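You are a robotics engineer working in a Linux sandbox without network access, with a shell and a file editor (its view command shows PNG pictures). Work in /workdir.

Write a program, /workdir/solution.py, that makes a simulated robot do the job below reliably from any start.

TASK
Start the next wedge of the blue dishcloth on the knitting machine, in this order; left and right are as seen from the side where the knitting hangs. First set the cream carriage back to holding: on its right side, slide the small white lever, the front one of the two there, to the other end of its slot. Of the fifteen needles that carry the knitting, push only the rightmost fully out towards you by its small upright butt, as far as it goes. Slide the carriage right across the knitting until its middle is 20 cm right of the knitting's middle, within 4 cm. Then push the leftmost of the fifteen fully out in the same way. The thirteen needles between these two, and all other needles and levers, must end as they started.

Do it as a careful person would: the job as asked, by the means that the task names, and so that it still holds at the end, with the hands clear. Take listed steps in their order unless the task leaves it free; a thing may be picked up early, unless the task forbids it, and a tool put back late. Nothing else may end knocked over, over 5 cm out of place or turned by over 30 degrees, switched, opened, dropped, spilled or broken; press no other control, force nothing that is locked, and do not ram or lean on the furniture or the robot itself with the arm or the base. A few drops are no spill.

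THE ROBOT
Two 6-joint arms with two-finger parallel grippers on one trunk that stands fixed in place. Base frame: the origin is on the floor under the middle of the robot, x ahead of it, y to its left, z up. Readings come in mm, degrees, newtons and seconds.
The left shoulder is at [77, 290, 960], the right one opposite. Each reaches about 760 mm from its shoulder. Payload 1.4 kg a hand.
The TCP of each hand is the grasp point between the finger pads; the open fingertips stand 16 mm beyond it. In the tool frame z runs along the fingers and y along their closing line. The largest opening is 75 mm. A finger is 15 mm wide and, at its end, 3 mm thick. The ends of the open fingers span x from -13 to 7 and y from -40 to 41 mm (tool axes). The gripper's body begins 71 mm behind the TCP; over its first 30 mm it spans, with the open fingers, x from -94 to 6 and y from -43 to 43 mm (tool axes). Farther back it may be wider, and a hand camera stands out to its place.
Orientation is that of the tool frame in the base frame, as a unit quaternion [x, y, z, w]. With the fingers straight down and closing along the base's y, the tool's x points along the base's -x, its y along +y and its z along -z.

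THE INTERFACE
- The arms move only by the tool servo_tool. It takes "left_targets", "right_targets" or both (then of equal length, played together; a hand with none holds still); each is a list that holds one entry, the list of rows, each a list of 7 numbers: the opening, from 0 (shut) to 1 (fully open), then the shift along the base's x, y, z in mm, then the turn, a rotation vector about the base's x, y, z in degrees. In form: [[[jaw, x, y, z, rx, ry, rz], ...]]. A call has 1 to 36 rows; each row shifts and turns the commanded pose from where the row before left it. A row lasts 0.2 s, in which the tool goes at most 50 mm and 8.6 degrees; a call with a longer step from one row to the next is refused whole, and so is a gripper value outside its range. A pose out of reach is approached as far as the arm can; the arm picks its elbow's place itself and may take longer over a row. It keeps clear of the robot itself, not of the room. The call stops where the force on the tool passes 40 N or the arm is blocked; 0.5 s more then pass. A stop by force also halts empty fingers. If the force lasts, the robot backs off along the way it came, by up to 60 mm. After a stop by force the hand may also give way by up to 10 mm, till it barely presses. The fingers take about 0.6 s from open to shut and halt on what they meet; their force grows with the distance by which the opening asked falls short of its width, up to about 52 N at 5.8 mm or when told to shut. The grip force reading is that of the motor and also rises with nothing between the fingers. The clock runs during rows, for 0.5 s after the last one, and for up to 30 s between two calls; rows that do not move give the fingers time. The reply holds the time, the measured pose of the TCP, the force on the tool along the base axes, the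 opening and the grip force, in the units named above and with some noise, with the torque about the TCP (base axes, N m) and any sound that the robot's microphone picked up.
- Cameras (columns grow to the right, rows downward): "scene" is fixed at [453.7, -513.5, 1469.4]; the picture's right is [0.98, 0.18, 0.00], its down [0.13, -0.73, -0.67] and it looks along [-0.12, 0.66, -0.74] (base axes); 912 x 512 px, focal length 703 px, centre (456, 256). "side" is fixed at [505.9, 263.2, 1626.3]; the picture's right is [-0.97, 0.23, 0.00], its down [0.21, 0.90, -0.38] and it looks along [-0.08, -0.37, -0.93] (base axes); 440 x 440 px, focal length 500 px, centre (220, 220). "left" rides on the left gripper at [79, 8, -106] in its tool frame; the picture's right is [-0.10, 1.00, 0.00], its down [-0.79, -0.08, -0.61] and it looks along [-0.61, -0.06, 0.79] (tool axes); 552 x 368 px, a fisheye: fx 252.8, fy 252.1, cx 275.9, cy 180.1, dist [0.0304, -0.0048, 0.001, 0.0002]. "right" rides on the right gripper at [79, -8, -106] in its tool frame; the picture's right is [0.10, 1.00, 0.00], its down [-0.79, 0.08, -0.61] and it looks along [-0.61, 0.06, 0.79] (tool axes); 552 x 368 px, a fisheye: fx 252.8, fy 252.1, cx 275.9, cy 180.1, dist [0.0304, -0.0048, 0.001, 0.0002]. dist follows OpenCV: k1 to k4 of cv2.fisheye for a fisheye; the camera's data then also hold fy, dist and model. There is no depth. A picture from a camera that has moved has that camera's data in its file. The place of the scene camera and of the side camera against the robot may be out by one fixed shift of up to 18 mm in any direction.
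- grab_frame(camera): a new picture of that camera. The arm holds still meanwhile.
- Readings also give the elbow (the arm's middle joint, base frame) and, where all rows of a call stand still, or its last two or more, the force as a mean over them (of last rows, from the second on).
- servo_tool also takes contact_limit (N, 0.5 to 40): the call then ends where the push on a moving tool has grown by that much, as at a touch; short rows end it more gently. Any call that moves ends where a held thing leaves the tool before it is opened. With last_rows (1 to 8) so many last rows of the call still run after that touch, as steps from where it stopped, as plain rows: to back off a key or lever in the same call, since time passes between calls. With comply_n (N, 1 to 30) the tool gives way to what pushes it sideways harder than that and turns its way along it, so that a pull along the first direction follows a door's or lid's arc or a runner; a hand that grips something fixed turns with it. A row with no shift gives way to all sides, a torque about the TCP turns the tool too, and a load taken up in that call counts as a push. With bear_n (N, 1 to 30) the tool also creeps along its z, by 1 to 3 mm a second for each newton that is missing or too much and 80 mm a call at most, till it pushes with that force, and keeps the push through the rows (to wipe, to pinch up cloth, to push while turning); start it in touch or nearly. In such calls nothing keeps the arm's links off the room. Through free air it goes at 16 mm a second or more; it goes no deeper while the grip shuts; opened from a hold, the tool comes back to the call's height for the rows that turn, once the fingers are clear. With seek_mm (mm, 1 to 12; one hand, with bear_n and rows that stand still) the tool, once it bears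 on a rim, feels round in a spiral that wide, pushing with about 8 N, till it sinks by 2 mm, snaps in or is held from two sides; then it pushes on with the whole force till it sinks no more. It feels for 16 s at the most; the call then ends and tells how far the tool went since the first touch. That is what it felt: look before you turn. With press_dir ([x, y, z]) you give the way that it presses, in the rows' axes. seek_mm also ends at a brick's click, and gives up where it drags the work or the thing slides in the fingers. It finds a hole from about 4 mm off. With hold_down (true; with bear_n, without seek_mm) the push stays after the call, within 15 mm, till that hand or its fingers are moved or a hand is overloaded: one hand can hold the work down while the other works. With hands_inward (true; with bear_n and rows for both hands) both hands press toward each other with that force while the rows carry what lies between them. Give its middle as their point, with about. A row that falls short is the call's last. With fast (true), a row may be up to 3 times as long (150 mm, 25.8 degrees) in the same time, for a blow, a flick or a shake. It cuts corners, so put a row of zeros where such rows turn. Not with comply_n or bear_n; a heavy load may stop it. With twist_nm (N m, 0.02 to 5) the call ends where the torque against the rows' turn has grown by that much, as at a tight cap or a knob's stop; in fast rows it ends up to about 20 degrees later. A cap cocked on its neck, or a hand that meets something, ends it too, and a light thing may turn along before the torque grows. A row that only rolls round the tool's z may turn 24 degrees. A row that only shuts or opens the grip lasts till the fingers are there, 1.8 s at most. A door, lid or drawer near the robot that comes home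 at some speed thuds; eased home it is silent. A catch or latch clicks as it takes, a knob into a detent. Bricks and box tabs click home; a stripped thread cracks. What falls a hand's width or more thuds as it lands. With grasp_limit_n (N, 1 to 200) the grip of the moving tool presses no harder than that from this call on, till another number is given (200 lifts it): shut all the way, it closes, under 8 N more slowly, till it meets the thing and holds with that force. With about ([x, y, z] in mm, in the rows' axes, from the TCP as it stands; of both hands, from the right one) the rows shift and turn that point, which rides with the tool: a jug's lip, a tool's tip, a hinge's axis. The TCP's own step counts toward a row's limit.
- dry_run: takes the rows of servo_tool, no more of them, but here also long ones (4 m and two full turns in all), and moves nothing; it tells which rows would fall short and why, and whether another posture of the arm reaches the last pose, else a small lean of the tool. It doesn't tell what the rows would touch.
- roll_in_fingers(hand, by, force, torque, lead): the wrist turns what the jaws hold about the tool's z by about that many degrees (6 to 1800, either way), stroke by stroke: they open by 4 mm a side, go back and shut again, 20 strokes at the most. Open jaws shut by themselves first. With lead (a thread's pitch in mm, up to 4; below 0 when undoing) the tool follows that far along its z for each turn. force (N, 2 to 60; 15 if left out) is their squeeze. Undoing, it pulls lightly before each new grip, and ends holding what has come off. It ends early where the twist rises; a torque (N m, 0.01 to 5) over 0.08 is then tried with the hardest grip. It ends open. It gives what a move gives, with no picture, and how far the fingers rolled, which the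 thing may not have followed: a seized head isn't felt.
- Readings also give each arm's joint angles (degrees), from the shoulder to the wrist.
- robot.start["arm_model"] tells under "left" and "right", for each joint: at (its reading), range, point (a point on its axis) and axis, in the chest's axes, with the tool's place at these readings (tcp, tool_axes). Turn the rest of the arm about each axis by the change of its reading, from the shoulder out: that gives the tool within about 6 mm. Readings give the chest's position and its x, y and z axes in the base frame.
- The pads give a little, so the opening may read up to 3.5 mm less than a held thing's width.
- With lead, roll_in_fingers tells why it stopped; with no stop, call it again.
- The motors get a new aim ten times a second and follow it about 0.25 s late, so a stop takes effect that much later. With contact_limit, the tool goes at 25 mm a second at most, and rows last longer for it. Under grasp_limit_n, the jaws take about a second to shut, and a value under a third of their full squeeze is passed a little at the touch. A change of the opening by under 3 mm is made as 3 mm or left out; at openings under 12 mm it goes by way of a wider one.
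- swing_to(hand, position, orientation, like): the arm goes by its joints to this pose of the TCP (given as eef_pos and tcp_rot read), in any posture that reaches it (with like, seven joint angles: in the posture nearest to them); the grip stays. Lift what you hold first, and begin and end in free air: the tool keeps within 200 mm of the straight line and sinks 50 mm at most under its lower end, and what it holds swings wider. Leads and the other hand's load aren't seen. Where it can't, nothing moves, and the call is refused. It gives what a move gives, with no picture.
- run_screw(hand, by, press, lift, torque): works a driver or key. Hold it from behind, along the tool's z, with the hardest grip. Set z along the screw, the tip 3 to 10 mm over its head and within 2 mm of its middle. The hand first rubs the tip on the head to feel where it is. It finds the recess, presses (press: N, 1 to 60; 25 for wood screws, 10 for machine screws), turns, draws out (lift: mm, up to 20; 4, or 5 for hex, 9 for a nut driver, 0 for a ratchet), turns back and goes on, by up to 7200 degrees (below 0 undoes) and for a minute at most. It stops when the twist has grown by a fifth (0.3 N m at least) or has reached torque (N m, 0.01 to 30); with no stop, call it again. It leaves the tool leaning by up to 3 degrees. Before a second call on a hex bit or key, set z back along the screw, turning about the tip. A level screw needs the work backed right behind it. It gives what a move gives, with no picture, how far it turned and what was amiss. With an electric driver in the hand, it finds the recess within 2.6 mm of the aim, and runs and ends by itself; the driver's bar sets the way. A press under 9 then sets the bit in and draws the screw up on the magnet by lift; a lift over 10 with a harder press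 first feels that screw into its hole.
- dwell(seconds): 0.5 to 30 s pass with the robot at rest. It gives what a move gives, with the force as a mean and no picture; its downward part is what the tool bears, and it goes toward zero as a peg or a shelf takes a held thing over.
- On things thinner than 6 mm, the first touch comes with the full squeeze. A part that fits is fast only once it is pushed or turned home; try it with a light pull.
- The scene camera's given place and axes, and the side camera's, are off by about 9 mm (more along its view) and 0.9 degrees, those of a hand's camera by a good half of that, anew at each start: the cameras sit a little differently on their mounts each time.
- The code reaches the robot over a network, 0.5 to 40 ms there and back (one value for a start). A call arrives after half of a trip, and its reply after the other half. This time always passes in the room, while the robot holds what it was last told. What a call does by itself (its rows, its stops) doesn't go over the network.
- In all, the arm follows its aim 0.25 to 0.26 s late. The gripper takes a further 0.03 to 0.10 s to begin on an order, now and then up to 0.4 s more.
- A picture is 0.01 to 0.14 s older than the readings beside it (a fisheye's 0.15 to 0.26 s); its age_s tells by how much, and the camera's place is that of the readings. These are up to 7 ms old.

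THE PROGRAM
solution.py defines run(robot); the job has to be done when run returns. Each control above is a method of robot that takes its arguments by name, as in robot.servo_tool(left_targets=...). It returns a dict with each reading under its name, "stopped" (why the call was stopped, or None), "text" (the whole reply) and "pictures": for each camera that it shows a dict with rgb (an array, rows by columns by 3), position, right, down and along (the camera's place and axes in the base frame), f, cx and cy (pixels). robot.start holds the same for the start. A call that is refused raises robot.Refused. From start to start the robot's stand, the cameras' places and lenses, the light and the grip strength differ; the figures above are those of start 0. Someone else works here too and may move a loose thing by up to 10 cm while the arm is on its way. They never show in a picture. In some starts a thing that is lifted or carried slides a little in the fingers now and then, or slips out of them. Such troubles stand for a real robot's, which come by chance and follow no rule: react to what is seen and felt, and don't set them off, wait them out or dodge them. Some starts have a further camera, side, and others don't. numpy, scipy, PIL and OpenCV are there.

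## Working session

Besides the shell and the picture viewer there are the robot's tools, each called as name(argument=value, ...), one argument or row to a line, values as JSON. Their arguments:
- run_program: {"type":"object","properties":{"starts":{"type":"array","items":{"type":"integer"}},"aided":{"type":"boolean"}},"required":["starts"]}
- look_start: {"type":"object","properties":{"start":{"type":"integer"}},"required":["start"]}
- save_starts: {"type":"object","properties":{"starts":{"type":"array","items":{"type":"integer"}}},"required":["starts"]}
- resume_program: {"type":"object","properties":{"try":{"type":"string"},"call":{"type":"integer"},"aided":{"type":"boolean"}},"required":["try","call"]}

Start 0 reads:
time_s: 0.0
left_eef_pos: [304.9, 136.1, 972.7]
left_tcp_rot: [0.002, 1.0, 0.004, 0.001]
left_wrist_force: [0.2, 1.7, 0.5]
left_wrist_torque: [0.04, 0.0, 0.0]
left_width: 75.0
left_grip_force: 0.0
left_joint angles: [29.8, 13.3, 0.0, 91.4, 75.5, 90.4, 29.6]
left_elbow: [130.1, 260.0, 1217.1]
right_eef_pos: [319.4, -100.6, 972.8]
right_tcp_rot: [-0.001, 1.0, -0.001, 0.004]
right_wrist_force: [0.5, -0.7, -0.6]
right_wrist_torque: [0.0, -0.02, -0.01]
right_width: 75.0
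right_grip_force: 0.1
right_joint angles: [33.5, 19.8, 0.0, 82.8, 77.1, 90.4, 33.4]
right_elbow: [150.7, -239.1, 1208.1]
chest position: [0.1, 0.0, 960.0]
chest axes: [[1.0, -0.0002, 0.0], [0.0002, 1.0, 0.0], [0.0, 0.0, 1.0]]
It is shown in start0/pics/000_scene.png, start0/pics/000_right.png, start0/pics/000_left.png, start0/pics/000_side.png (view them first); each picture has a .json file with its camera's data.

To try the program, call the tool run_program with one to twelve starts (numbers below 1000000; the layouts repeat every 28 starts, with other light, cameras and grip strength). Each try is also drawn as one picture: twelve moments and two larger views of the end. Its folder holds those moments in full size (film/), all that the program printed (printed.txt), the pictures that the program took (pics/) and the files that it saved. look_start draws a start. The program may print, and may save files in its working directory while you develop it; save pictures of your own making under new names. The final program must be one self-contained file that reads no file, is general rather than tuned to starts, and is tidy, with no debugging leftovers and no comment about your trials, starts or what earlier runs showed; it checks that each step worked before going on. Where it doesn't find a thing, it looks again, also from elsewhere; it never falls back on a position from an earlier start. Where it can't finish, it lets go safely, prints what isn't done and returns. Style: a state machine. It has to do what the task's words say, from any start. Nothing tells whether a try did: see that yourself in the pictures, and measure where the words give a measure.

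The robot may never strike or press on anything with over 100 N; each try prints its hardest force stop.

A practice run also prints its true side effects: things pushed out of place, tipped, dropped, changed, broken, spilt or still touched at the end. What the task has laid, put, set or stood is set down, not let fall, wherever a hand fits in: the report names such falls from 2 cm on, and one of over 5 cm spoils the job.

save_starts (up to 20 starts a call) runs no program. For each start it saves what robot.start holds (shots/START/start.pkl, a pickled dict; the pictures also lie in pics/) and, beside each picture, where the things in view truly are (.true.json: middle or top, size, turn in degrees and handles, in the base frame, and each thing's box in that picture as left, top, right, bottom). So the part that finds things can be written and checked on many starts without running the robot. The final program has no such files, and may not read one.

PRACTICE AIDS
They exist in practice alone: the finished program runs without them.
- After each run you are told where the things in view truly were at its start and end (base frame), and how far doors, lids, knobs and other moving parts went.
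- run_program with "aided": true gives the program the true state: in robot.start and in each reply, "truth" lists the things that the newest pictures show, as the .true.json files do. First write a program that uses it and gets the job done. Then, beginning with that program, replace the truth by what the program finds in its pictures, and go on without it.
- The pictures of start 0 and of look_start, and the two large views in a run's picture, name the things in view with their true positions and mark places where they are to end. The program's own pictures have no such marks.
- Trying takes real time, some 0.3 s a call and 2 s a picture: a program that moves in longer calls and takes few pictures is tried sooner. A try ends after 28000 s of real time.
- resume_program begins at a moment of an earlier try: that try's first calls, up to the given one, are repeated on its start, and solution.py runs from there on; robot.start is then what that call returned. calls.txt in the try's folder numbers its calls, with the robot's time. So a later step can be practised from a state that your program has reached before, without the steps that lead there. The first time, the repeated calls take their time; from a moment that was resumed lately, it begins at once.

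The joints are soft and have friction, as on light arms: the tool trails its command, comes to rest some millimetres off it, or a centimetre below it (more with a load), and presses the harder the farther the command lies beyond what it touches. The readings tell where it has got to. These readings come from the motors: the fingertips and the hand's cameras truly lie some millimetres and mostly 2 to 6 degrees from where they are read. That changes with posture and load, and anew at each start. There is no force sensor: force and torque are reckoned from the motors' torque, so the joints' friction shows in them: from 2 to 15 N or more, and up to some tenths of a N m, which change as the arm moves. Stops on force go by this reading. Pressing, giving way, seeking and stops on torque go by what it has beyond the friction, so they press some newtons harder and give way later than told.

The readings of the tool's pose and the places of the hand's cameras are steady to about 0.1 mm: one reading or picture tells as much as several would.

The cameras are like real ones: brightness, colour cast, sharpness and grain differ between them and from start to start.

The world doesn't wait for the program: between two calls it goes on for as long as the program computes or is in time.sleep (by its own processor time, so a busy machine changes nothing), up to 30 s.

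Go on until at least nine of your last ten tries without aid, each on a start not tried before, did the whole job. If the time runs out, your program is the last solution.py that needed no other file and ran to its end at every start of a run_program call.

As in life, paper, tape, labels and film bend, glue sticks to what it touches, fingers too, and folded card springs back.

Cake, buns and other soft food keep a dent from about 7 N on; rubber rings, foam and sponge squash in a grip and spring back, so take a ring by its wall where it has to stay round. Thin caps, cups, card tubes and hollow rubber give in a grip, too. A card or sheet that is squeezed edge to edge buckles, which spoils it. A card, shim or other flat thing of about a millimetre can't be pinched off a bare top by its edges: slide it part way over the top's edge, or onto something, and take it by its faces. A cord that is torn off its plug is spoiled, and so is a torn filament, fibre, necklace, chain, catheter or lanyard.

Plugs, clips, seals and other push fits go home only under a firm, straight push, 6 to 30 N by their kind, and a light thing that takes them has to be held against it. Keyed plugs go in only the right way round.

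```bash
cd /workdir; ls -laR . | head -50; for f in start0/pics/*.json; do echo $f; cat $f; echo; done; nproc; python3 -V
```

```text
.:
total 16
drwxr-xr-x  4 agent agent 4096 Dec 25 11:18 .
drwxr-xr-x 22 root  root  4096 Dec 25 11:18 ..
drwxr-xr-x  2 agent agent 4096 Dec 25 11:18 pics
drwxr-xr-x  3 agent agent 4096 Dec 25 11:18 start0

./pics:
total 8
drwxr-xr-x 2 agent agent 4096 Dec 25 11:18 .
drwxr-xr-x 4 agent agent 4096 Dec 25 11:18 ..

./start0:
total 12
drwxr-xr-x 3 agent agent 4096 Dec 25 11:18 .
drwxr-xr-x 4 agent agent 4096 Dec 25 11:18 ..
drwxr-xr-x 2 agent agent 4096 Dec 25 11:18 pics

./start0/pics:
total 1576
drwxr-xr-x 2 agent agent   4096 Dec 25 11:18 .
drwxr-xr-x 3 agent agent   4096 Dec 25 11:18 ..
-rw-r--r-- 1 agent agent    272 Jan  1  1970 000_left.json
-rw-r--r-- 1 agent agent 246343 Jan  1  1970 000_left.png
-rw-r--r-- 1 agent agent    272 Jan  1  1970 000_right.json
-rw-r--r-- 1 agent agent 273696 Jan  1  1970 000_right.png
-rw-r--r-- 1 agent agent    196 Jan  1  1970 000_scene.json
-rw-r--r-- 1 agent agent 701165 Jan  1  1970 000_scene.png
-rw-r--r-- 1 agent agent    196 Jan  1  1970 000_side.json
-rw-r--r-- 1 agent agent 359435 Jan  1  1970 000_side.png
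start0/pics/000_left.json
{"position": [224.6, 144.0, 1079.4], "right": [0.1019, 0.9947, 0.0078], "down": [0.7856, -0.0853, 0.6128], "along": [0.6103, -0.0563, -0.7902], "f": 252.8, "cx": 275.9, "cy": 180.1, "fy": 252.1, "dist": [0.0304, -0.0048, 0.001, 0.0002], "model": "fisheye", "age_s": 0.223}
start0/pics/000_right.json
{"position": [238.0, -108.6, 1078.2], "right": [-0.0986, 0.9951, -0.0032], "down": [0.7814, 0.0794, 0.619], "along": [0.6163, 0.0585, -0.7854], "f": 252.8, "cx": 275.9, "cy": 180.1, "fy": 252.1, "dist": [0.0304, -0.0048, 0.001, 0.0002], "model": "fisheye", "age_s": 0.158}
start0/pics/000_scene.json
{"position": [453.7, -513.5, 1469.4], "right": [0.9834, 0.1816, 0.0], "down": [0.1348, -0.7301, -0.6699], "along": [-0.1216, 0.6587, -0.7425], "f": 703.4, "cx": 456.0, "cy": 256.0, "age_s": 0.033}
start0/pics/000_side.json
{"position": [505.9, 263.2, 1626.3], "right": [-0.9742, 0.2259, 0.0], "down": [0.2093, 0.9029, -0.3754], "along": [-0.0848, -0.3657, -0.9269], "f": 500.3, "cx": 220.0, "cy": 220.0, "age_s": 0.042}
2
Python 3.13.15
```

View /workdir/start0/pics/000_scene.png

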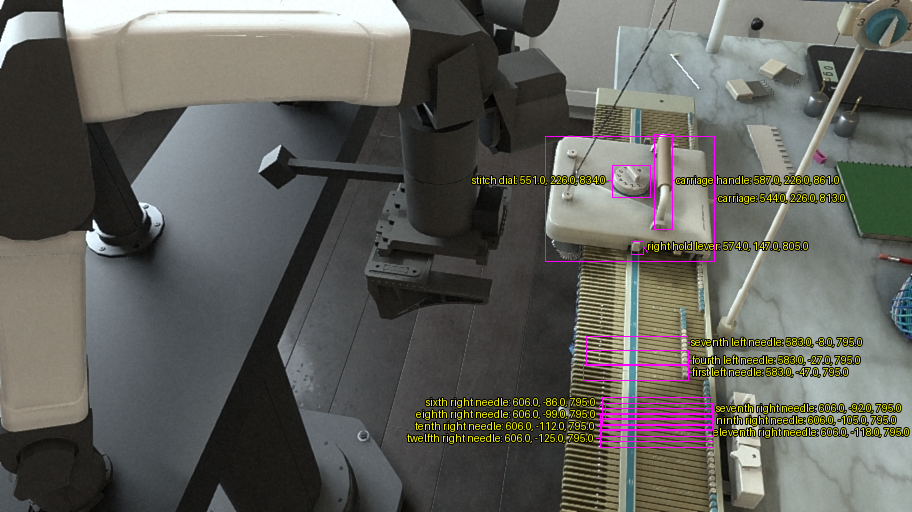

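View /workdir/start0/pics/000_right.png

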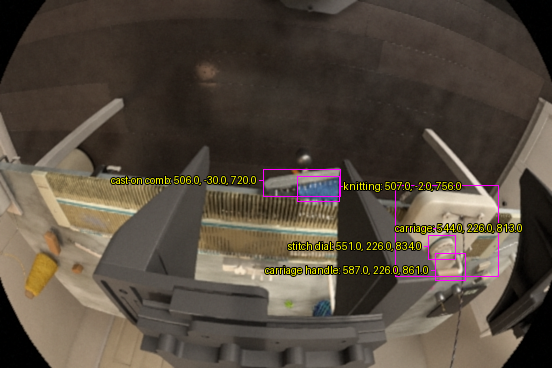

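View /workdir/start0/pics/000_left.png

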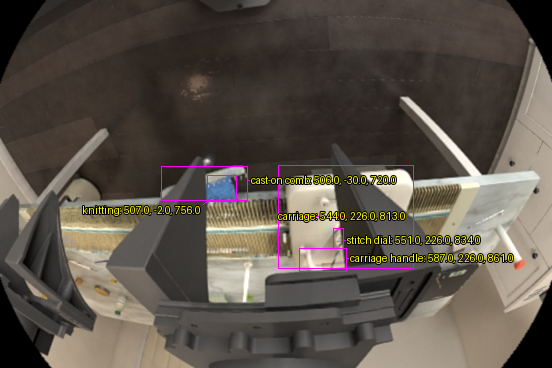

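View /workdir/start0/pics/000_side.png

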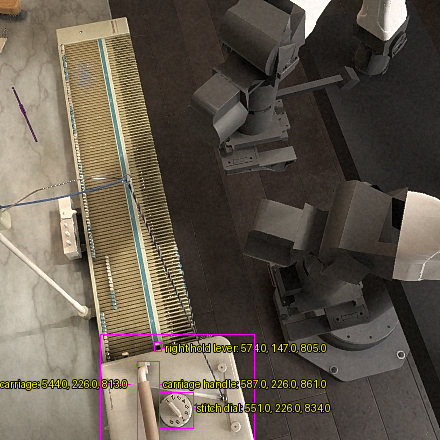

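save_starts(
  starts=[0,1,2,3,4,5,6,7,8,9,10,11,12,13],
)

```text
shots/0: start.pkl, pics/000_scene.true.json, pics/000_right.true.json, pics/000_left.true.json, pics/000_side.true.json
shots/1: start.pkl, pics/000_scene.true.json, pics/000_right.true.json, pics/000_left.true.json, pics/000_side.true.json
shots/2: start.pkl, pics/000_scene.true.json, pics/000_right.true.json, pics/000_left.true.json, pics/000_side.true.json
shots/3: start.pkl, pics/000_scene.true.json, pics/000_right.true.json, pics/000_left.true.json, pics/000_side.true.json
shots/4: start.pkl, pics/000_scene.true.json, pics/000_right.true.json, pics/000_left.true.json, pics/000_side.true.json
shots/5: start.pkl, pics/000_scene.true.json, pics/000_right.true.json, pics/000_left.true.json, pics/000_side.true.json
shots/6: start.pkl, pics/000_scene.true.json, pics/000_right.true.json, pics/000_left.true.json, pics/000_side.true.json
shots/7: start.pkl, pics/000_scene.true.json, pics/000_right.true.json, pics/000_left.true.json, pics/000_side.true.json
shots/8: start.pkl, pics/000_scene.true.json, pics/000_right.true.json, pics/000_left.true.json, pics/000_side.true.json
shots/9: start.pkl, pics/000_scene.true.json, pics/000_right.true.json, pics/000_left.true.json, pics/000_side.true.json
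shots/10: start.pkl, pics/000_scene.true.json, pics/000_right.true.json, pics/000_left.true.json, pics/000_side.true.json
shots/11: start.pkl, pics/000_scene.true.json, pics/000_right.true.json, pics/000_left.true.json, pics/000_side.true.json
shots/12: start.pkl, pics/000_scene.true.json, pics/000_right.true.json, pics/000_left.true.json, pics/000_side.true.json
shots/13: start.pkl, pics/000_scene.true.json, pics/000_right.true.json, pics/000_left.true.json, pics/000_side.true.json
```

```bash
cd /workdir; ls -R shots/0; for c in scene right left side; do echo $c; cat shots/0/pics/000_$c.true.json; echo; done; python3 -c "
import pickle
d=pickle.load(open('shots/0/start.pkl','rb'))
for k,v in d.items():
    if k=='pictures':
        for c,p in v.items(): print(c,{kk:(vv if kk!='rgb' else vv.shape) for kk,vv in p.items()})
    else: print(k,repr(v))
"
```

```text
shots/0:
pics
start.pkl

shots/0/pics:
000_left.json
000_left.png
000_left.true.json
000_right.json
000_right.png
000_right.true.json
000_scene.json
000_scene.png
000_scene.true.json
000_side.json
000_side.png
000_side.true.json
scene
{"time_s": 0.0, "things": [{"name": "right hold lever", "centre": [574.0, 147.0, 805.0], "handles": [[561.0, 121.0, 820.0]], "moves": "slides", "axis": [-1.0, 0.0, 0.0], "now": 13.0, "shut_open": [0.0, 13.0], "box": [631, 241, 643, 254]}, {"name": "first left needle", "centre": [583.0, -47.0, 795.0], "handles": [[620.0, -47.0, 800.0]], "moves": "slides", "axis": [-1.0, 0.0, 0.0], "now": 22.2, "shut_open": [0.0, 70.0], "box": [583, 364, 688, 380]}, {"name": "carriage", "centre": [544.0, 226.0, 813.0], "handles": [[448.0, 226.0, 817.0]], "moves": "slides", "axis": [0.0, -1.0, 0.0], "now": -276.0, "shut_open": [-440.0, 440.0], "box": [545, 136, 714, 261]}, {"name": "stitch dial", "centre":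 [551.0, 226.0, 834.0], "handles": [[551.0, 226.0, 845.0]], "moves": "turns", "axis": [0.0, 0.0, 1.0], "pivot": [551.0, 226.0, 830.0], "now": 120.0, "shut_open": [0.0, 240.0], "box": [612, 165, 650, 197]}, {"name": "knitting", "centre": [507.0, -2.0, 756.0], "corners": [[508.0, -53.0, 745.0], [508.0, 46.0, 781.0], [506.0, 45.0, 775.0], [508.0, -53.0, 745.0]], "top_z": 781.0, "own_corners": [[499.0, 25.0, 718.0], [508.0, -53.0, 745.0], [508.0, -50.0, 781.0], [508.0, 46.0, 781.0]], "lies_open": 0.2}, {"name": "carriage handle", "centre": [587.0, 226.0, 861.0], "handles": [[587.0, 226.0, 867.0]], "moves": "turns", "axis": [0.0, 1.0, 0.0], "pivot": [587.0, 226.0, 831.0], "now": 0.0, "shut_open": [0.0, 80.0], "box": [654, 134, 672, 229]}, {"name": "cast-on comb", "centre": [506.0, -30.0, 720.0], "size": [168.0, 9.0, 56.0], "yaw": -90.0, "tilt": 22, "foot_top_z": [662.0, 778.0]}, {"name": "fourth left needle", "centre": [583.0, -27.0, 795.0], "handles": [[620.0, -27.0, 800.0]], "moves": "slides", "axis": [-1.0, 0.0, 0.0], "now": 22.2, "shut_open": [0.0, 70.0], "box": [586, 350, 688, 365]}, {"name": "seventh left needle", "centre": [583.0, -8.0, 795.0], "handles": [[620.0, -8.0, 800.0]], "moves": "slides", "axis": [-1.0, 0.0, 0.0], "now": 22.2, "shut_open": [0.0, 70.0], "box": [586, 336, 687, 350]}, {"name": "ninth right needle", "centre": [606.0, -105.0, 795.0], "moves": "slides", "axis": [-1.0, 0.0, 0.0], "now": 0.0, "shut_open": [0.0, 70.0], "box": [600, 413, 712, 430]}, {"name": "eighth right needle", "centre": [606.0, -99.0, 795.0], "moves": "slides", "axis": [-1.0, 0.0, 0.0], "now": 0.0, "shut_open": [0.0, 70.0], "box": [602, 408, 712, 425]}, {"name": "tenth right needle", "centre": [606.0, -112.0, 795.0], "moves": "slides", "axis": [-1.0, 0.0, 0.0], "now": 0.0, "shut_open":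 [0.0, 70.0], "box": [601, 418, 712, 436]}, {"name": "seventh right needle", "centre": [606.0, -92.0, 795.0], "moves": "slides", "axis": [-1.0, 0.0, 0.0], "now": 0.0, "shut_open": [0.0, 70.0], "box": [605, 403, 712, 419]}, {"name": "eleventh right needle", "centre": [606.0, -118.0, 795.0], "moves": "slides", "axis": [-1.0, 0.0, 0.0], "now": 0.0, "shut_open": [0.0, 70.0], "box": [600, 424, 713, 441]}, {"name": "sixth right needle", "centre": [606.0, -86.0, 795.0], "moves": "slides", "axis": [-1.0, 0.0, 0.0], "now": 0.0, "shut_open": [0.0, 70.0], "box": [602, 397, 711, 414]}, {"name": "twelfth right needle", "centre": [606.0, -125.0, 795.0], "moves": "slides", "axis": [-1.0, 0.0, 0.0], "now": 0.0, "shut_open": [0.0, 70.0], "box": [600, 429, 713, 447]}]}
right
{"time_s": 0.0, "things": [{"name": "right hold lever", "centre": [574.0, 147.0, 805.0], "handles": [[561.0, 121.0, 820.0]], "moves": "slides", "axis": [-1.0, 0.0, 0.0], "now": 13.0, "shut_open": [0.0, 13.0]}, {"name": "first left needle", "centre": [583.0, -47.0, 795.0], "handles": [[620.0, -47.0, 800.0]], "moves": "slides", "axis": [-1.0, 0.0, 0.0], "now": 22.2, "shut_open": [0.0, 70.0]}, {"name": "carriage", "centre": [544.0, 226.0, 813.0], "handles": [[448.0, 226.0, 817.0]], "moves": "slides", "axis": [0.0, -1.0, 0.0], "now": -276.0, "shut_open": [-440.0, 440.0], "box": [395, 185, 498, 276]}, {"name": "stitch dial", "centre": [551.0, 226.0, 834.0], "handles": [[551.0, 226.0, 845.0]], "moves": "turns", "axis": [0.0, 0.0, 1.0], "pivot": [551.0, 226.0, 830.0], "now": 120.0, "shut_open": [0.0, 240.0], "box": [428, 235, 455, 259]}, {"name": "knitting", "centre": [507.0, -2.0, 756.0], "corners": [[508.0, -53.0, 745.0], [508.0, 46.0, 781.0], [506.0, 45.0, 775.0], [508.0, -53.0, 745.0]], "top_z": 781.0, "own_corners": [[499.0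, 25.0, 718.0], [508.0, -53.0, 745.0], [508.0, -50.0, 781.0], [508.0, 46.0, 781.0]], "lies_open": 0.2, "box": [297, 176, 339, 201]}, {"name": "carriage handle", "centre": [587.0, 226.0, 861.0], "handles": [[587.0, 226.0, 867.0]], "moves": "turns", "axis": [0.0, 1.0, 0.0], "pivot": [587.0, 226.0, 831.0], "now": 0.0, "shut_open": [0.0, 80.0], "box": [435, 253, 465, 280]}, {"name": "cast-on comb", "centre": [506.0, -30.0, 720.0], "size": [168.0, 9.0, 56.0], "yaw": -90.0, "tilt": 22, "foot_top_z": [662.0, 778.0], "box": [263, 169, 340, 196]}, {"name": "fourth left needle", "centre": [583.0, -27.0, 795.0], "handles": [[620.0, -27.0, 800.0]], "moves": "slides", "axis": [-1.0, 0.0, 0.0], "now": 22.2, "shut_open": [0.0, 70.0]}, {"name": "seventh left needle", "centre": [583.0, -8.0, 795.0], "handles": [[620.0, -8.0, 800.0]], "moves": "slides", "axis": [-1.0, 0.0, 0.0], "now": 22.2, "shut_open": [0.0, 70.0]}, {"name": "ninth right needle", "centre": [606.0, -105.0, 795.0], "moves": "slides", "axis": [-1.0, 0.0, 0.0], "now": 0.0, "shut_open": [0.0, 70.0]}, {"name": "eighth right needle", "centre": [606.0, -99.0, 795.0], "moves": "slides", "axis": [-1.0, 0.0, 0.0], "now": 0.0, "shut_open": [0.0, 70.0]}, {"name": "tenth right needle", "centre": [606.0, -112.0, 795.0], "moves": "slides", "axis": [-1.0, 0.0, 0.0], "now": 0.0, "shut_open": [0.0, 70.0]}, {"name": "seventh right needle", "centre": [606.0, -92.0, 795.0], "moves": "slides", "axis": [-1.0, 0.0, 0.0], "now": 0.0, "shut_open": [0.0, 70.0]}, {"name": "eleventh right needle", "centre": [606.0, -118.0, 795.0], "moves": "slides", "axis": [-1.0, 0.0, 0.0], "now": 0.0, "shut_open": [0.0, 70.0]}, {"name": "sixth right needle", "centre": [606.0, -86.0, 795.0], "moves": "slides", "axis": [-1.0, 0.0, 0.0], "now": 0.0, "shut_open": [0.0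, 70.0]}, {"name": "twelfth right needle", "centre": [606.0, -125.0, 795.0], "moves": "slides", "axis": [-1.0, 0.0, 0.0], "now": 0.0, "shut_open": [0.0, 70.0]}]}
left
{"time_s": 0.0, "things": [{"name": "right hold lever", "centre": [574.0, 147.0, 805.0], "handles": [[561.0, 121.0, 820.0]], "moves": "slides", "axis": [-1.0, 0.0, 0.0], "now": 13.0, "shut_open": [0.0, 13.0]}, {"name": "first left needle", "centre": [583.0, -47.0, 795.0], "handles": [[620.0, -47.0, 800.0]], "moves": "slides", "axis": [-1.0, 0.0, 0.0], "now": 22.2, "shut_open": [0.0, 70.0]}, {"name": "carriage", "centre": [544.0, 226.0, 813.0], "handles": [[448.0, 226.0, 817.0]], "moves": "slides", "axis": [0.0, -1.0, 0.0], "now": -276.0, "shut_open": [-440.0, 440.0], "box": [278, 165, 413, 268]}, {"name": "stitch dial", "centre": [551.0, 226.0, 834.0], "handles": [[551.0, 226.0, 845.0]], "moves": "turns", "axis": [0.0, 0.0, 1.0], "pivot": [551.0, 226.0, 830.0], "now": 120.0, "shut_open": [0.0, 240.0], "box": [333, 228, 343, 248]}, {"name": "knitting", "centre": [507.0, -2.0, 756.0], "corners": [[508.0, -53.0, 745.0], [508.0, 46.0, 781.0], [506.0, 45.0, 775.0], [508.0, -53.0, 745.0]], "top_z": 781.0, "own_corners": [[499.0, 25.0, 718.0], [508.0, -53.0, 745.0], [508.0, -50.0, 781.0], [508.0, 46.0, 781.0]], "lies_open": 0.2, "box": [207, 175, 236, 201]}, {"name": "carriage handle", "centre": [587.0, 226.0, 861.0], "handles": [[587.0, 226.0, 867.0]], "moves": "turns", "axis": [0.0, 1.0, 0.0], "pivot": [587.0, 226.0, 831.0], "now": 0.0, "shut_open": [0.0, 80.0], "box": [299, 248, 346, 271]}, {"name": "cast-on comb", "centre": [506.0, -30.0, 720.0], "size": [168.0, 9.0, 56.0], "yaw": -90.0, "tilt": 22, "foot_top_z": [662.0, 778.0], "box": [161, 166, 247, 200]}, {"name": "fourth left needle", "centre": [583.0, -27.0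, 795.0], "handles": [[620.0, -27.0, 800.0]], "moves": "slides", "axis": [-1.0, 0.0, 0.0], "now": 22.2, "shut_open": [0.0, 70.0]}, {"name": "seventh left needle", "centre": [583.0, -8.0, 795.0], "handles": [[620.0, -8.0, 800.0]], "moves": "slides", "axis": [-1.0, 0.0, 0.0], "now": 22.2, "shut_open": [0.0, 70.0]}, {"name": "ninth right needle", "centre": [606.0, -105.0, 795.0], "moves": "slides", "axis": [-1.0, 0.0, 0.0], "now": 0.0, "shut_open": [0.0, 70.0]}, {"name": "eighth right needle", "centre": [606.0, -99.0, 795.0], "moves": "slides", "axis": [-1.0, 0.0, 0.0], "now": 0.0, "shut_open": [0.0, 70.0]}, {"name": "tenth right needle", "centre": [606.0, -112.0, 795.0], "moves": "slides", "axis": [-1.0, 0.0, 0.0], "now": 0.0, "shut_open": [0.0, 70.0]}, {"name": "seventh right needle", "centre": [606.0, -92.0, 795.0], "moves": "slides", "axis": [-1.0, 0.0, 0.0], "now": 0.0, "shut_open": [0.0, 70.0]}, {"name": "eleventh right needle", "centre": [606.0, -118.0, 795.0], "moves": "slides", "axis": [-1.0, 0.0, 0.0], "now": 0.0, "shut_open": [0.0, 70.0]}, {"name": "sixth right needle", "centre": [606.0, -86.0, 795.0], "moves": "slides", "axis": [-1.0, 0.0, 0.0], "now": 0.0, "shut_open": [0.0, 70.0]}, {"name": "twelfth right needle", "centre": [606.0, -125.0, 795.0], "moves": "slides", "axis": [-1.0, 0.0, 0.0], "now": 0.0, "shut_open": [0.0, 70.0]}]}
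side
{"time_s": 0.0, "things": [{"name": "right hold lever", "centre": [574.0, 147.0, 805.0], "handles": [[561.0, 121.0, 820.0]], "moves": "slides", "axis": [-1.0, 0.0, 0.0], "now": 13.0, "shut_open": [0.0, 13.0], "box": [154, 342, 161, 351]}, {"name": "first left needle", "centre": [583.0, -47.0, 795.0], "handles": [[620.0, -47.0, 800.0]], "moves": "slides", "axis": [-1.0, 0.0, 0.0], "now": 22.2, "shut_open": [0.0, 70.0]}, {"name": "carriage", "centre": [544.0, 226.0, 813.0], "handles": [[448.0, 226.0, 817.0]], "moves": "slides", "axis": [0.0, -1.0, 0.0], "now": -276.0, "shut_open": [-440.0, 440.0], "box": [100, 334, 254, 440]}, {"name": "stitch dial", "centre": [551.0, 226.0, 834.0], "handles": [[551.0, 226.0, 845.0]], "moves": "turns", "axis": [0.0, 0.0, 1.0], "pivot": [551.0, 226.0, 830.0], "now": 120.0, "shut_open": [0.0, 240.0], "box": [159, 392, 193, 428]}, {"name": "knitting", "centre": [507.0, -2.0, 756.0], "corners": [[508.0, -53.0, 745.0], [508.0, 46.0, 781.0], [506.0, 45.0, 775.0], [508.0, -53.0, 745.0]], "top_z": 781.0, "own_corners": [[499.0, 25.0, 718.0], [508.0, -53.0, 745.0], [508.0, -50.0, 781.0], [508.0, 46.0, 781.0]], "lies_open": 0.2}, {"name": "carriage handle", "centre": [587.0, 226.0, 861.0], "handles": [[587.0, 226.0, 867.0]], "moves": "turns", "axis": [0.0, 1.0, 0.0], "pivot": [587.0, 226.0, 831.0], "now": 0.0, "shut_open": [0.0, 80.0], "box": [137, 361, 159, 440]}, {"name": "cast-on comb", "centre": [506.0, -30.0, 720.0], "size": [168.0, 9.0, 56.0], "yaw": -90.0, "tilt": 22, "foot_top_z": [662.0, 778.0]}, {"name": "fourth left needle", "centre": [583.0, -27.0, 795.0], "handles": [[620.0, -27.0, 800.0]], "moves": "slides", "axis": [-1.0, 0.0, 0.0], "now": 22.2, "shut_open": [0.0, 70.0]}, {"name": "seventh left needle", "centre": [583.0, -8.0, 795.0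], "handles": [[620.0, -8.0, 800.0]], "moves": "slides", "axis": [-1.0, 0.0, 0.0], "now": 22.2, "shut_open": [0.0, 70.0]}, {"name": "ninth right needle", "centre": [606.0, -105.0, 795.0], "moves": "slides", "axis": [-1.0, 0.0, 0.0], "now": 0.0, "shut_open": [0.0, 70.0]}, {"name": "eighth right needle", "centre": [606.0, -99.0, 795.0], "moves": "slides", "axis": [-1.0, 0.0, 0.0], "now": 0.0, "shut_open": [0.0, 70.0]}, {"name": "tenth right needle", "centre": [606.0, -112.0, 795.0], "moves": "slides", "axis": [-1.0, 0.0, 0.0], "now": 0.0, "shut_open": [0.0, 70.0]}, {"name": "seventh right needle", "centre": [606.0, -92.0, 795.0], "moves": "slides", "axis": [-1.0, 0.0, 0.0], "now": 0.0, "shut_open": [0.0, 70.0]}, {"name": "eleventh right needle", "centre": [606.0, -118.0, 795.0], "moves": "slides", "axis": [-1.0, 0.0, 0.0], "now": 0.0, "shut_open": [0.0, 70.0]}, {"name": "sixth right needle", "centre": [606.0, -86.0, 795.0], "moves": "slides", "axis": [-1.0, 0.0, 0.0], "now": 0.0, "shut_open": [0.0, 70.0]}, {"name": "twelfth right needle", "centre": [606.0, -125.0, 795.0], "moves": "slides", "axis": [-1.0, 0.0, 0.0], "now": 0.0, "shut_open": [0.0, 70.0]}]}
stopped None
text 'time_s: 0.0\nleft_eef_pos: [304.9, 136.1, 972.7]\nleft_tcp_rot: [0.002, 1.0, 0.004, 0.001]\nleft_wrist_force: [0.2, 1.7, 0.5]\nleft_wrist_torque: [0.04, 0.0, 0.0]\nleft_width: 75.0\nleft_grip_force: 0.0\nleft_joint angles: [29.8, 13.3, 0.0, 91.4, 75.5, 90.4, 29.6]\nleft_elbow: [130.1, 260.0, 1217.1]\nright_eef_pos: [319.4, -100.6, 972.8]\nright_tcp_rot: [-0.001, 1.0, -0.001, 0.004]\nright_wrist_force: [0.5, -0.7, -0.6]\nright_wrist_torque: [0.0, -0.02, -0.01]\nright_width: 75.0\nright_grip_force: 0.1\nright_joint angles: [33.5, 19.8, 0.0, 82.8, 77.1, 90.4, 33.4]\nright_elbow: [150.7, -239.1, 1208.1]\nchest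 position: [0.1, 0.0, 960.0]\nchest axes: [[1.0, -0.0002, 0.0], [0.0002, 1.0, 0.0], [0.0, 0.0, 1.0]]'
time_s 0.0
left_eef_pos [304.9, 136.1, 972.7]
left_tcp_rot [0.002, 1.0, 0.004, 0.001]
left_wrist_force [0.2, 1.7, 0.5]
left_wrist_torque [0.04, 0.0, 0.0]
left_width 75.0
left_grip_force 0.0
left_joint angles [29.8, 13.3, 0.0, 91.4, 75.5, 90.4, 29.6]
left_elbow [130.1, 260.0, 1217.1]
right_eef_pos [319.4, -100.6, 972.8]
right_tcp_rot [-0.001, 1.0, -0.001, 0.004]
right_wrist_force [0.5, -0.7, -0.6]
right_wrist_torque [0.0, -0.02, -0.01]
right_width 75.0
right_grip_force 0.1
right_joint angles [33.5, 19.8, 0.0, 82.8, 77.1, 90.4, 33.4]
right_elbow [150.7, -239.1, 1208.1]
chest position [0.1, 0.0, 960.0]
chest axes [[1.0, -0.0002, 0.0], [0.0002, 1.0, 0.0], [0.0, 0.0, 1.0]]
scene {'position': array([ 453.7, -513.5, 1469.4]), 'right': array([0.9834, 0.1816, 0.    ]), 'down': array([ 0.1348, -0.7301, -0.6699]), 'along': array([-0.1216,  0.6587, -0.7425]), 'f': 703.4, 'cx': 456.0, 'cy': 256.0, 'age_s': 0.033, 'rgb': (512, 912, 3)}
right {'position': array([ 238. , -108.6, 1078.2]), 'right': array([-0.0986,  0.9951, -0.0032]), 'down': array([0.7814, 0.0794, 0.619 ]), 'along': array([ 0.6163,  0.0585, -0.7854]), 'f': 252.8, 'cx': 275.9, 'cy': 180.1, 'fy': 252.1, 'dist': array([ 0.0304, -0.0048,  0.001 ,  0.0002]), 'model': 'fisheye', 'age_s': 0.158, 'rgb': (368, 552, 3)}
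left {'position': array([ 224.6,  144. , 1079.4]), 'right': array([0.1019, 0.9947, 0.0078]), 'down': array([ 0.7856, -0.0853,  0.6128]), 'along': array([ 0.6103, -0.0563, -0.7902]), 'f': 252.8, 'cx': 275.9, 'cy': 180.1, 'fy': 252.1, 'dist': array([ 0.0304, -0.0048,  0.001 ,  0.0002]), 'model': 'fisheye', 'age_s': 0.223, 'rgb': (368, 552, 3)}
side {'position': array([ 505.9,  263.2, 1626.3]), 'right': array([-0.9742,  0.2259,  0.    ]), 'down': array([ 0.2093,  0.9029, -0.3754]), 'along': array([-0.0848, -0.3657, -0.9269]), 'f': 500.3, 'cx': 220.0, 'cy': 220.0, 'age_s': 0.042, 'rgb': (440, 440, 3)}
arm_model {'left': {'at': [29.81, 13.25, 0.0, 91.41, 75.48, 90.38, 29.61], 'range': [[-148.0, 173.0], [-88.0, 118.0], [0.0, 0.0], [2.0, 175.0], [-88.0, 88.0], [2.0, 178.0], [-118.0, 118.0]], 'point': [[60.0, 300.0, -40.9], [77.3, 290.0, 0.0], [77.3, 290.0, 0.0], [129.9, 259.9, 257.0], [348.7, 134.6, 253.0], [382.8, 115.0, 178.9], [348.6, 134.9, 143.7]], 'axis': [[0.0, 0.0, -1.0], [0.4971, 0.8677, 0.0], [0.0, 0.0, 0.0], [0.4971, 0.8677, 0.0], [0.4971, 0.8677, 0.0], [0.8677, -0.4971, -0.0026], [-0.0011, -0.0071, 1.0]], 'slides': [False, False, False, False, False, False, False], 'tcp': [304.7, 136.0, 12.6], 'tool_axes': [[-1.0, 0.0036, -0.0011], [0.0036, 1.0, 0.0071], [0.0011, 0.0071, -1.0]]}, 'right': {'at': [33.52, 19.84, 0.0, 82.76, 77.08, 90.38, 33.39], 'range': [[-148.0, 173.0], [-88.0, 118.0], [0.0, 0.0], [2.0, 175.0], [-88.0, 88.0], [2.0, 178.0], [-118.0, 118.0]], 'point': [[60.0, -300.0, -40.9], [76.7, -288.9, 0.0], [76.7, -288.9, 0.0], [151.4, -239.5, 248.3], [361.6, -100.2, 253.4], [394.9, -78.2, 179.6], [362.3, -100.1, 144.1]], 'axis': [[0.0, 0.0, 1.0], [-0.5522, 0.8337, 0.0], [0.0, 0.0, 0.0], [-0.5522, 0.8337, 0.0], [-0.5522, 0.8337, 0.0], [-0.8337, -0.5522, -0.0055],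 [0.0082, -0.0025, -1.0]], 'slides': [False, False, False, False, False, False, False], 'tcp': [319.3, -100.5, 12.8], 'tool_axes': [[-1.0, -0.0023, -0.0082], [-0.0022, 1.0, -0.0026], [0.0082, -0.0025, -1.0]]}}
```

save_starts(
  starts=[14,15,16,17,18,19,20,21,22,23,24,25,26,27],
)

```text
shots/14: start.pkl, pics/000_scene.true.json, pics/000_right.true.json, pics/000_left.true.json, pics/000_side.true.json
shots/15: start.pkl, pics/000_scene.true.json, pics/000_right.true.json, pics/000_left.true.json, pics/000_side.true.json
shots/16: start.pkl, pics/000_scene.true.json, pics/000_right.true.json, pics/000_left.true.json, pics/000_side.true.json
shots/17: start.pkl, pics/000_scene.true.json, pics/000_right.true.json, pics/000_left.true.json, pics/000_side.true.json
shots/18: start.pkl, pics/000_scene.true.json, pics/000_right.true.json, pics/000_left.true.json, pics/000_side.true.json
shots/19: start.pkl, pics/000_scene.true.json, pics/000_right.true.json, pics/000_left.true.json, pics/000_side.true.json
shots/20: start.pkl, pics/000_scene.true.json, pics/000_right.true.json, pics/000_left.true.json, pics/000_side.true.json
shots/21: start.pkl, pics/000_scene.true.json, pics/000_right.true.json, pics/000_left.true.json, pics/000_side.true.json
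shots/22: start.pkl, pics/000_scene.true.json, pics/000_right.true.json, pics/000_left.true.json, pics/000_side.true.json
shots/23: start.pkl, pics/000_scene.true.json, pics/000_right.true.json, pics/000_left.true.json, pics/000_side.true.json
shots/24: start.pkl, pics/000_scene.true.json, pics/000_right.true.json, pics/000_left.true.json, pics/000_side.true.json
shots/25: start.pkl, pics/000_scene.true.json, pics/000_right.true.json, pics/000_left.true.json, pics/000_side.true.json
shots/26: start.pkl, pics/000_scene.true.json, pics/000_right.true.json, pics/000_left.true.json, pics/000_side.true.json
shots/27: start.pkl, pics/000_scene.true.json, pics/000_right.true.json, pics/000_left.true.json, pics/000_side.true.json
```

```bash
cd /workdir; mkdir -p dev view; cat > dev/table.py <<'E'
import pickle, json, numpy as np
for s in range(28):
    d=pickle.load(open(f'shots/{s}/start.pkl','rb'))
    t=json.load(open(f'shots/{s}/pics/000_scene.true.json'))['things']
    T={x['name']:x for x in t}
    print(s, list(d['pictures']), 'chest',d['chest position'], d['chest axes'][0], 'L',d['left_eef_pos'],'R',d['right_eef_pos'], 'scene', d['pictures']['scene']['position'], d['pictures']['scene']['along'],d['pictures']['scene']['f'])
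    for n,x in T.items():
        if 'needle' in n and 'right needle' in n and x['now']==0: continue
        print('     ',n,x['centre'],x.get('handles'),x.get('axis'),x.get('now'))
    if s>5: break
names=set()
import glob
for f in glob.glob('shots/*/pics/*.true.json'):
    for x in json.load(open(f))['things']: names.add(x['name'])
print(sorted(names))
E
python3 dev/table.py
```

```text
0 ['scene', 'right', 'left', 'side'] chest [0.1, 0.0, 960.0] [1.0, -0.0002, 0.0] L [304.9, 136.1, 972.7] R [319.4, -100.6, 972.8] scene [ 453.7 -513.5 1469.4] [-0.1216  0.6587 -0.7425] 703.4
      right hold lever [574.0, 147.0, 805.0] [[561.0, 121.0, 820.0]] [-1.0, 0.0, 0.0] 13.0
      first left needle [583.0, -47.0, 795.0] [[620.0, -47.0, 800.0]] [-1.0, 0.0, 0.0] 22.2
      carriage [544.0, 226.0, 813.0] [[448.0, 226.0, 817.0]] [0.0, -1.0, 0.0] -276.0
      stitch dial [551.0, 226.0, 834.0] [[551.0, 226.0, 845.0]] [0.0, 0.0, 1.0] 120.0
      knitting [507.0, -2.0, 756.0] None None None
      carriage handle [587.0, 226.0, 861.0] [[587.0, 226.0, 867.0]] [0.0, 1.0, 0.0] 0.0
      cast-on comb [506.0, -30.0, 720.0] None None None
      fourth left needle [583.0, -27.0, 795.0] [[620.0, -27.0, 800.0]] [-1.0, 0.0, 0.0] 22.2
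      seventh left needle [583.0, -8.0, 795.0] [[620.0, -8.0, 800.0]] [-1.0, 0.0, 0.0] 22.2
1 ['scene', 'right', 'left', 'side'] chest [0.0, -0.1, 960.0] [1.0, -0.0002, 0.0] L [336.2, 252.2, 972.7] R [265.8, -66.0, 972.5] scene [ 473.1 -562.1 1370.5] [-0.2266  0.7658 -0.6019] 703.4
      right hold lever [524.0, 197.0, 805.0] [[511.0, 171.0, 820.0]] [-1.0, 0.0, 0.0] 13.0
      first left needle [533.0, 3.0, 795.0] [[570.0, 3.0, 800.0]] [-1.0, 0.0, 0.0] 22.2
      carriage [494.0, 276.0, 813.0] [[398.0, 276.0, 817.0]] [0.0, -1.0, 0.0] -276.0
      fifteenth left needle [533.0, 94.0, 795.0] [[570.0, 94.0, 800.0]] [-1.0, 0.0, 0.0] 22.5
      stitch dial [501.0, 276.0, 834.0] [[501.0, 276.0, 845.0]] [0.0, 0.0, 1.0] 120.0
      carriage handle [537.0, 276.0, 861.0] [[537.0, 276.0, 867.0]] [0.0, 1.0, 0.0] 0.0
      left hold lever [537.0, 354.0, 805.0] [[524.0, 380.0, 820.0]] [-1.0, 0.0, 0.0] 0.0
      right slip lever [563.0, 177.0, 816.0] [[563.0, 175.0, 819.0]] [-1.0, 0.0, 0.0] 0.0
      twenty-eighth left needle [556.0, 179.0, 795.0] None [-1.0, 0.0, 0.0] 0.0
      twenty-seventh left needle [556.0, 172.0, 795.0] None [-1.0, 0.0, 0.0] 0.0
      twenty-sixth left needle [556.0, 166.0, 795.0] None [-1.0, 0.0, 0.0] 0.0
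      twenty-fifth left needle [556.0, 159.0, 795.0] None [-1.0, 0.0, 0.0] 0.0
      twenty-fourth left needle [556.0, 153.0, 795.0] None [-1.0, 0.0, 0.0] 0.0
      twenty-third left needle [556.0, 146.0, 795.0] None [-1.0, 0.0, 0.0] 0.0
      twenty-second left needle [556.0, 140.0, 795.0] None [-1.0, 0.0, 0.0] 0.0
      twenty-first left needle [556.0, 133.0, 795.0] None [-1.0, 0.0, 0.0] 0.0
2 ['scene', 'right', 'left', 'side'] chest [-0.1, 0.1, 959.9] [1.0, -0.0002, 0.0] L [294.1, 156.4, 1016.2] R [310.6, -121.6, 972.8] scene [ 566.1 -541.5 1400. ] [-0.3339  0.6743 -0.6587] 703.4
      right hold lever [524.0, 147.0, 805.0] [[511.0, 121.0, 820.0]] [-1.0, 0.0, 0.0] 13.0
      first left needle [533.0, -47.0, 795.0] [[570.0, -47.0, 800.0]] [-1.0, 0.0, 0.0] 22.2
      carriage [494.0, 226.0, 813.0] [[398.0, 226.0, 817.0]] [0.0, -1.0, 0.0] -276.0
      fifteenth left needle [533.0, 44.0, 795.0] [[570.0, 44.0, 800.0]] [-1.0, 0.0, 0.0] 22.5
      stitch dial [501.0, 226.0, 834.0] [[501.0, 226.0, 845.0]] [0.0, 0.0, 1.0] 120.0
      knitting [457.0, -2.0, 756.0] None None None
      second left needle [533.0, -40.0, 795.0] [[570.0, -40.0, 800.0]] [-1.0, 0.0, 0.0] 22.2
      third left needle [533.0, -34.0, 795.0] [[570.0, -34.0, 800.0]] [-1.0, 0.0, 0.0] 22.2
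      carriage handle [537.0, 226.0, 861.0] [[537.0, 226.0, 867.0]] [0.0, 1.0, 0.0] 0.0
      fourth left needle [533.0, -27.0, 795.0] [[570.0, -27.0, 800.0]] [-1.0, 0.0, 0.0] 22.2
3 ['scene', 'right', 'left', 'side'] chest [0.1, 0.1, 959.9] [1.0, -0.0002, 0.0] L [253.9, 475.8, 1019.5] R [312.5, -129.1, 976.4] scene [ 422.  1143.8 1547.4] [ 0.0285 -0.8733 -0.4863] 703.4
      carriage [544.0, 226.0, 813.0] [[448.0, 226.0, 817.0]] [0.0, -1.0, 0.0] -276.0
      knitting [507.0, -2.0, 756.0] None None None
      cast-on comb [506.0, -30.0, 720.0] None None None
      comb's hanging weight [508.0, -35.0, 668.0] None None None
      counter trip lever [676.0, -141.0, 813.0] None [0.0, 0.0, 1.0] 0.0
      yarn over the mast [631.0, 35.0, 1200.0] None None None
      sixty-eighth left needle [606.0, 389.0, 795.0] None [-1.0, 0.0, 0.0] 0.0
      sixty-seventh left needle [606.0, 382.0, 795.0] None [-1.0, 0.0, 0.0] 0.0
      stitch dial [551.0, 226.0, 834.0] [[551.0, 226.0, 845.0]] [0.0, 0.0, 1.0] 120.0
      sixty-fifth left needle [606.0, 369.0, 795.0] None [-1.0, 0.0, 0.0] 0.0
      left hold lever [587.0, 304.0, 805.0] [[574.0, 330.0, 820.0]] [-1.0, 0.0, 0.0] 0.0
      sixty-fourth left needle [606.0, 363.0, 795.0] None [-1.0, 0.0, 0.0] 0.0
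      sixty-third left needle [606.0, 356.0, 795.0] None [-1.0, 0.0, 0.0] 0.0
      sixty-second left needle [606.0, 350.0, 795.0] None [-1.0, 0.0, 0.0] 0.0
      sixty-first left needle [606.0, 343.0, 795.0] None [-1.0, 0.0, 0.0] 0.0
      left slip lever [613.0, 324.0, 816.0] [[613.0, 326.0, 819.0]] [-1.0, 0.0, 0.0] 0.0
4 ['scene', 'right', 'left', 'side'] chest [-0.2, -0.3, 960.2] [1.0, -0.0002, 0.0] L [339.0, 250.5, 972.8] R [262.3, -77.8, 1008.1] scene [ 537.1 -497.2 1431.2] [-0.2975  0.6652 -0.6849] 703.4
      right hold lever [524.0, 197.0, 805.0] [[511.0, 171.0, 820.0]] [-1.0, 0.0, 0.0] 13.0
      first left needle [533.0, 3.0, 795.0] [[570.0, 3.0, 800.0]] [-1.0, 0.0, 0.0] 22.2
      carriage [494.0, 276.0, 813.0] [[398.0, 276.0, 817.0]] [0.0, -1.0, 0.0] -276.0
      stitch dial [501.0, 276.0, 834.0] [[501.0, 276.0, 845.0]] [0.0, 0.0, 1.0] 120.0
      carriage handle [537.0, 276.0, 861.0] [[537.0, 276.0, 867.0]] [0.0, 1.0, 0.0] 0.0
      left hold lever [537.0, 354.0, 805.0] [[524.0, 380.0, 820.0]] [-1.0, 0.0, 0.0] 0.0
      right slip lever [563.0, 177.0, 816.0] [[563.0, 175.0, 819.0]] [-1.0, 0.0, 0.0] 0.0
      sixteenth left needle [556.0, 101.0, 795.0] [[593.0, 101.0, 800.0]] [-1.0, 0.0, 0.0] 0.0
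      knitting [457.0, 48.0, 756.0] None None None
      cast-on comb [456.0, 20.0, 720.0] None None None
5 ['scene', 'right', 'left', 'side'] chest [-0.0, 0.0, 959.9] [1.0, -0.0002, 0.0] L [333.9, 209.2, 972.5] R [253.7, -102.4, 1014.2] scene [ 523.6 -582.7 1365. ] [-0.2878  0.7381 -0.6102] 703.4
      right hold lever [524.0, 147.0, 805.0] [[511.0, 121.0, 820.0]] [-1.0, 0.0, 0.0] 13.0
      first left needle [533.0, -47.0, 795.0] [[570.0, -47.0, 800.0]] [-1.0, 0.0, 0.0] 22.2
      carriage [494.0, 226.0, 813.0] [[398.0, 226.0, 817.0]] [0.0, -1.0, 0.0] -276.0
      fifteenth left needle [533.0, 44.0, 795.0] [[570.0, 44.0, 800.0]] [-1.0, 0.0, 0.0] 22.5
      stitch dial [501.0, 226.0, 834.0] [[501.0, 226.0, 845.0]] [0.0, 0.0, 1.0] 120.0
      carriage handle [537.0, 226.0, 861.0] [[537.0, 226.0, 867.0]] [0.0, 1.0, 0.0] 0.0
      left hold lever [537.0, 304.0, 805.0] [[524.0, 330.0, 820.0]] [-1.0, 0.0, 0.0] 0.0
      right slip lever [563.0, 127.0, 816.0] [[563.0, 125.0, 819.0]] [-1.0, 0.0, 0.0] 0.0
      nineteenth left needle [556.0, 70.0, 795.0] None [-1.0, 0.0, 0.0] 0.0
      fourteenth left needle [533.0, 38.0, 795.0] [[570.0, 38.0, 800.0]] [-1.0, 0.0, 0.0] 22.2
      eighteenth left needle [556.0, 64.0, 795.0] None [-1.0, 0.0, 0.0] 0.0
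      thirteenth left needle [533.0, 31.0, 795.0] [[570.0, 31.0, 800.0]] [-1.0, 0.0, 0.0] 22.2
      seventeenth left needle [556.0, 57.0, 795.0] None [-1.0, 0.0, 0.0] 0.0
      twelfth left needle [533.0, 25.0, 795.0] [[570.0, 25.0, 800.0]] [-1.0, 0.0, 0.0] 22.2
      sixteenth left needle [556.0, 51.0, 795.0] [[593.0, 51.0, 800.0]] [-1.0, 0.0, 0.0] 0.0
      knitting [457.0, -2.0, 756.0] None None None
6 ['scene', 'right', 'left', 'side'] chest [0.1, -0.1, 960.1] [1.0, 0.0, 0.0] L [337.0, 211.4, 972.4] R [314.2, -110.1, 973.0] scene [ 612.1 -519.6 1424.1] [-0.3249  0.6441 -0.6925] 703.4
      right hold lever [574.0, 147.0, 805.0] [[561.0, 122.0, 820.0]] [-1.0, 0.0, 0.0] 13.0
      first left needle [583.0, -47.0, 795.0] [[620.0, -47.0, 800.0]] [-1.0, 0.0, 0.0] 22.2
      carriage [544.0, 226.0, 813.0] [[448.0, 226.0, 817.0]] [0.0, -1.0, 0.0] -276.0
      fifteenth left needle [583.0, 44.0, 795.0] [[620.0, 44.0, 800.0]] [-1.0, 0.0, 0.0] 22.5
      stitch dial [551.0, 226.0, 834.0] [[551.0, 226.0, 845.0]] [0.0, 0.0, 1.0] 120.0
      carriage handle [587.0, 226.0, 861.0] [[587.0, 226.0, 867.0]] [0.0, 1.0, 0.0] 0.0
      knitting [507.0, -2.0, 756.0] None None None
      cast-on comb [506.0, -30.0, 720.0] None None None
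      right slip lever [613.0, 127.0, 816.0] [[613.0, 126.0, 819.0]] [-1.0, 0.0, 0.0] 0.0
      fourth left needle [583.0, -27.0, 795.0] [[620.0, -27.0, 800.0]] [-1.0, 0.0, 0.0] 22.2
['carriage', 'carriage handle', 'cast-on comb', "comb's hanging weight", 'counter trip lever', 'eighteenth left needle', 'eighteenth right needle', 'eighth left needle', 'eighth right needle', 'eleventh left needle', 'eleventh right needle', 'fifteenth left needle', 'fifteenth right needle', 'fifth left needle', 'fifth right needle', 'first left needle', 'fourteenth left needle', 'fourteenth right needle', 'fourth left needle', 'fourth right needle', 'hundreds knob', 'knitting', 'left hold lever', 'left slip lever', 'nineteenth left needle', 'ninth left needle', 'ninth right needle', 'right hold lever', 'right slip lever', 'second left needle', 'second right needle', 'seventeenth left needle', 'seventeenth right needle', 'seventh left needle', 'seventh right needle', 'sixteenth left needle', 'sixteenth right needle', 'sixth left needle', 'sixth right needle', 'sixty-eighth left needle', 'sixty-fifth left needle', 'sixty-first left needle', 'sixty-fourth left needle', 'sixty-second left needle', 'sixty-seventh left needle', 'sixty-third left needle', 'spare machine needle', 'stitch dial', 'tens knob', 'tenth left needle', 'tenth right needle', 'third left needle', 'thirteenth left needle', 'thirteenth right needle', 'twelfth left needle', 'twelfth right needle', 'twentieth left needle', 'twentieth right needle', 'twenty-eighth left needle', 'twenty-fifth left needle', 'twenty-fifth right needle', 'twenty-first left needle', 'twenty-fourth left needle', 'twenty-second left needle', 'twenty-second right needle', 'twenty-seventh left needle', 'twenty-seventh right needle', 'twenty-sixth left needle',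 'twenty-third left needle', 'twenty-third right needle', 'units knob', 'yarn over the mast', 'yarn tension dial']
```

```bash
cd /workdir; cat > dev/mont.py <<'E'
import pickle, numpy as np, cv2, sys
ims=[]
for s in range(28):
    d=pickle.load(open(f'shots/{s}/start.pkl','rb'))
    im=d['pictures']['scene']['rgb'].copy()
    im=cv2.resize(im,(608,341),interpolation=cv2.INTER_AREA)
    cv2.putText(im,str(s),(10,30),0,1,(255,255,0),2)
    ims.append(im)
while len(ims)%12: ims.append(np.zeros_like(ims[0]))
for k in range(0,len(ims),12):
    M=np.vstack([np.hstack(ims[k+i*3:k+i*3+3]) for i in range(4)])
    cv2.imwrite(f'view/scenes{k//12}.png',M[:,:,::-1])
E
python3 dev/mont.py
```

```text
(no output)
```

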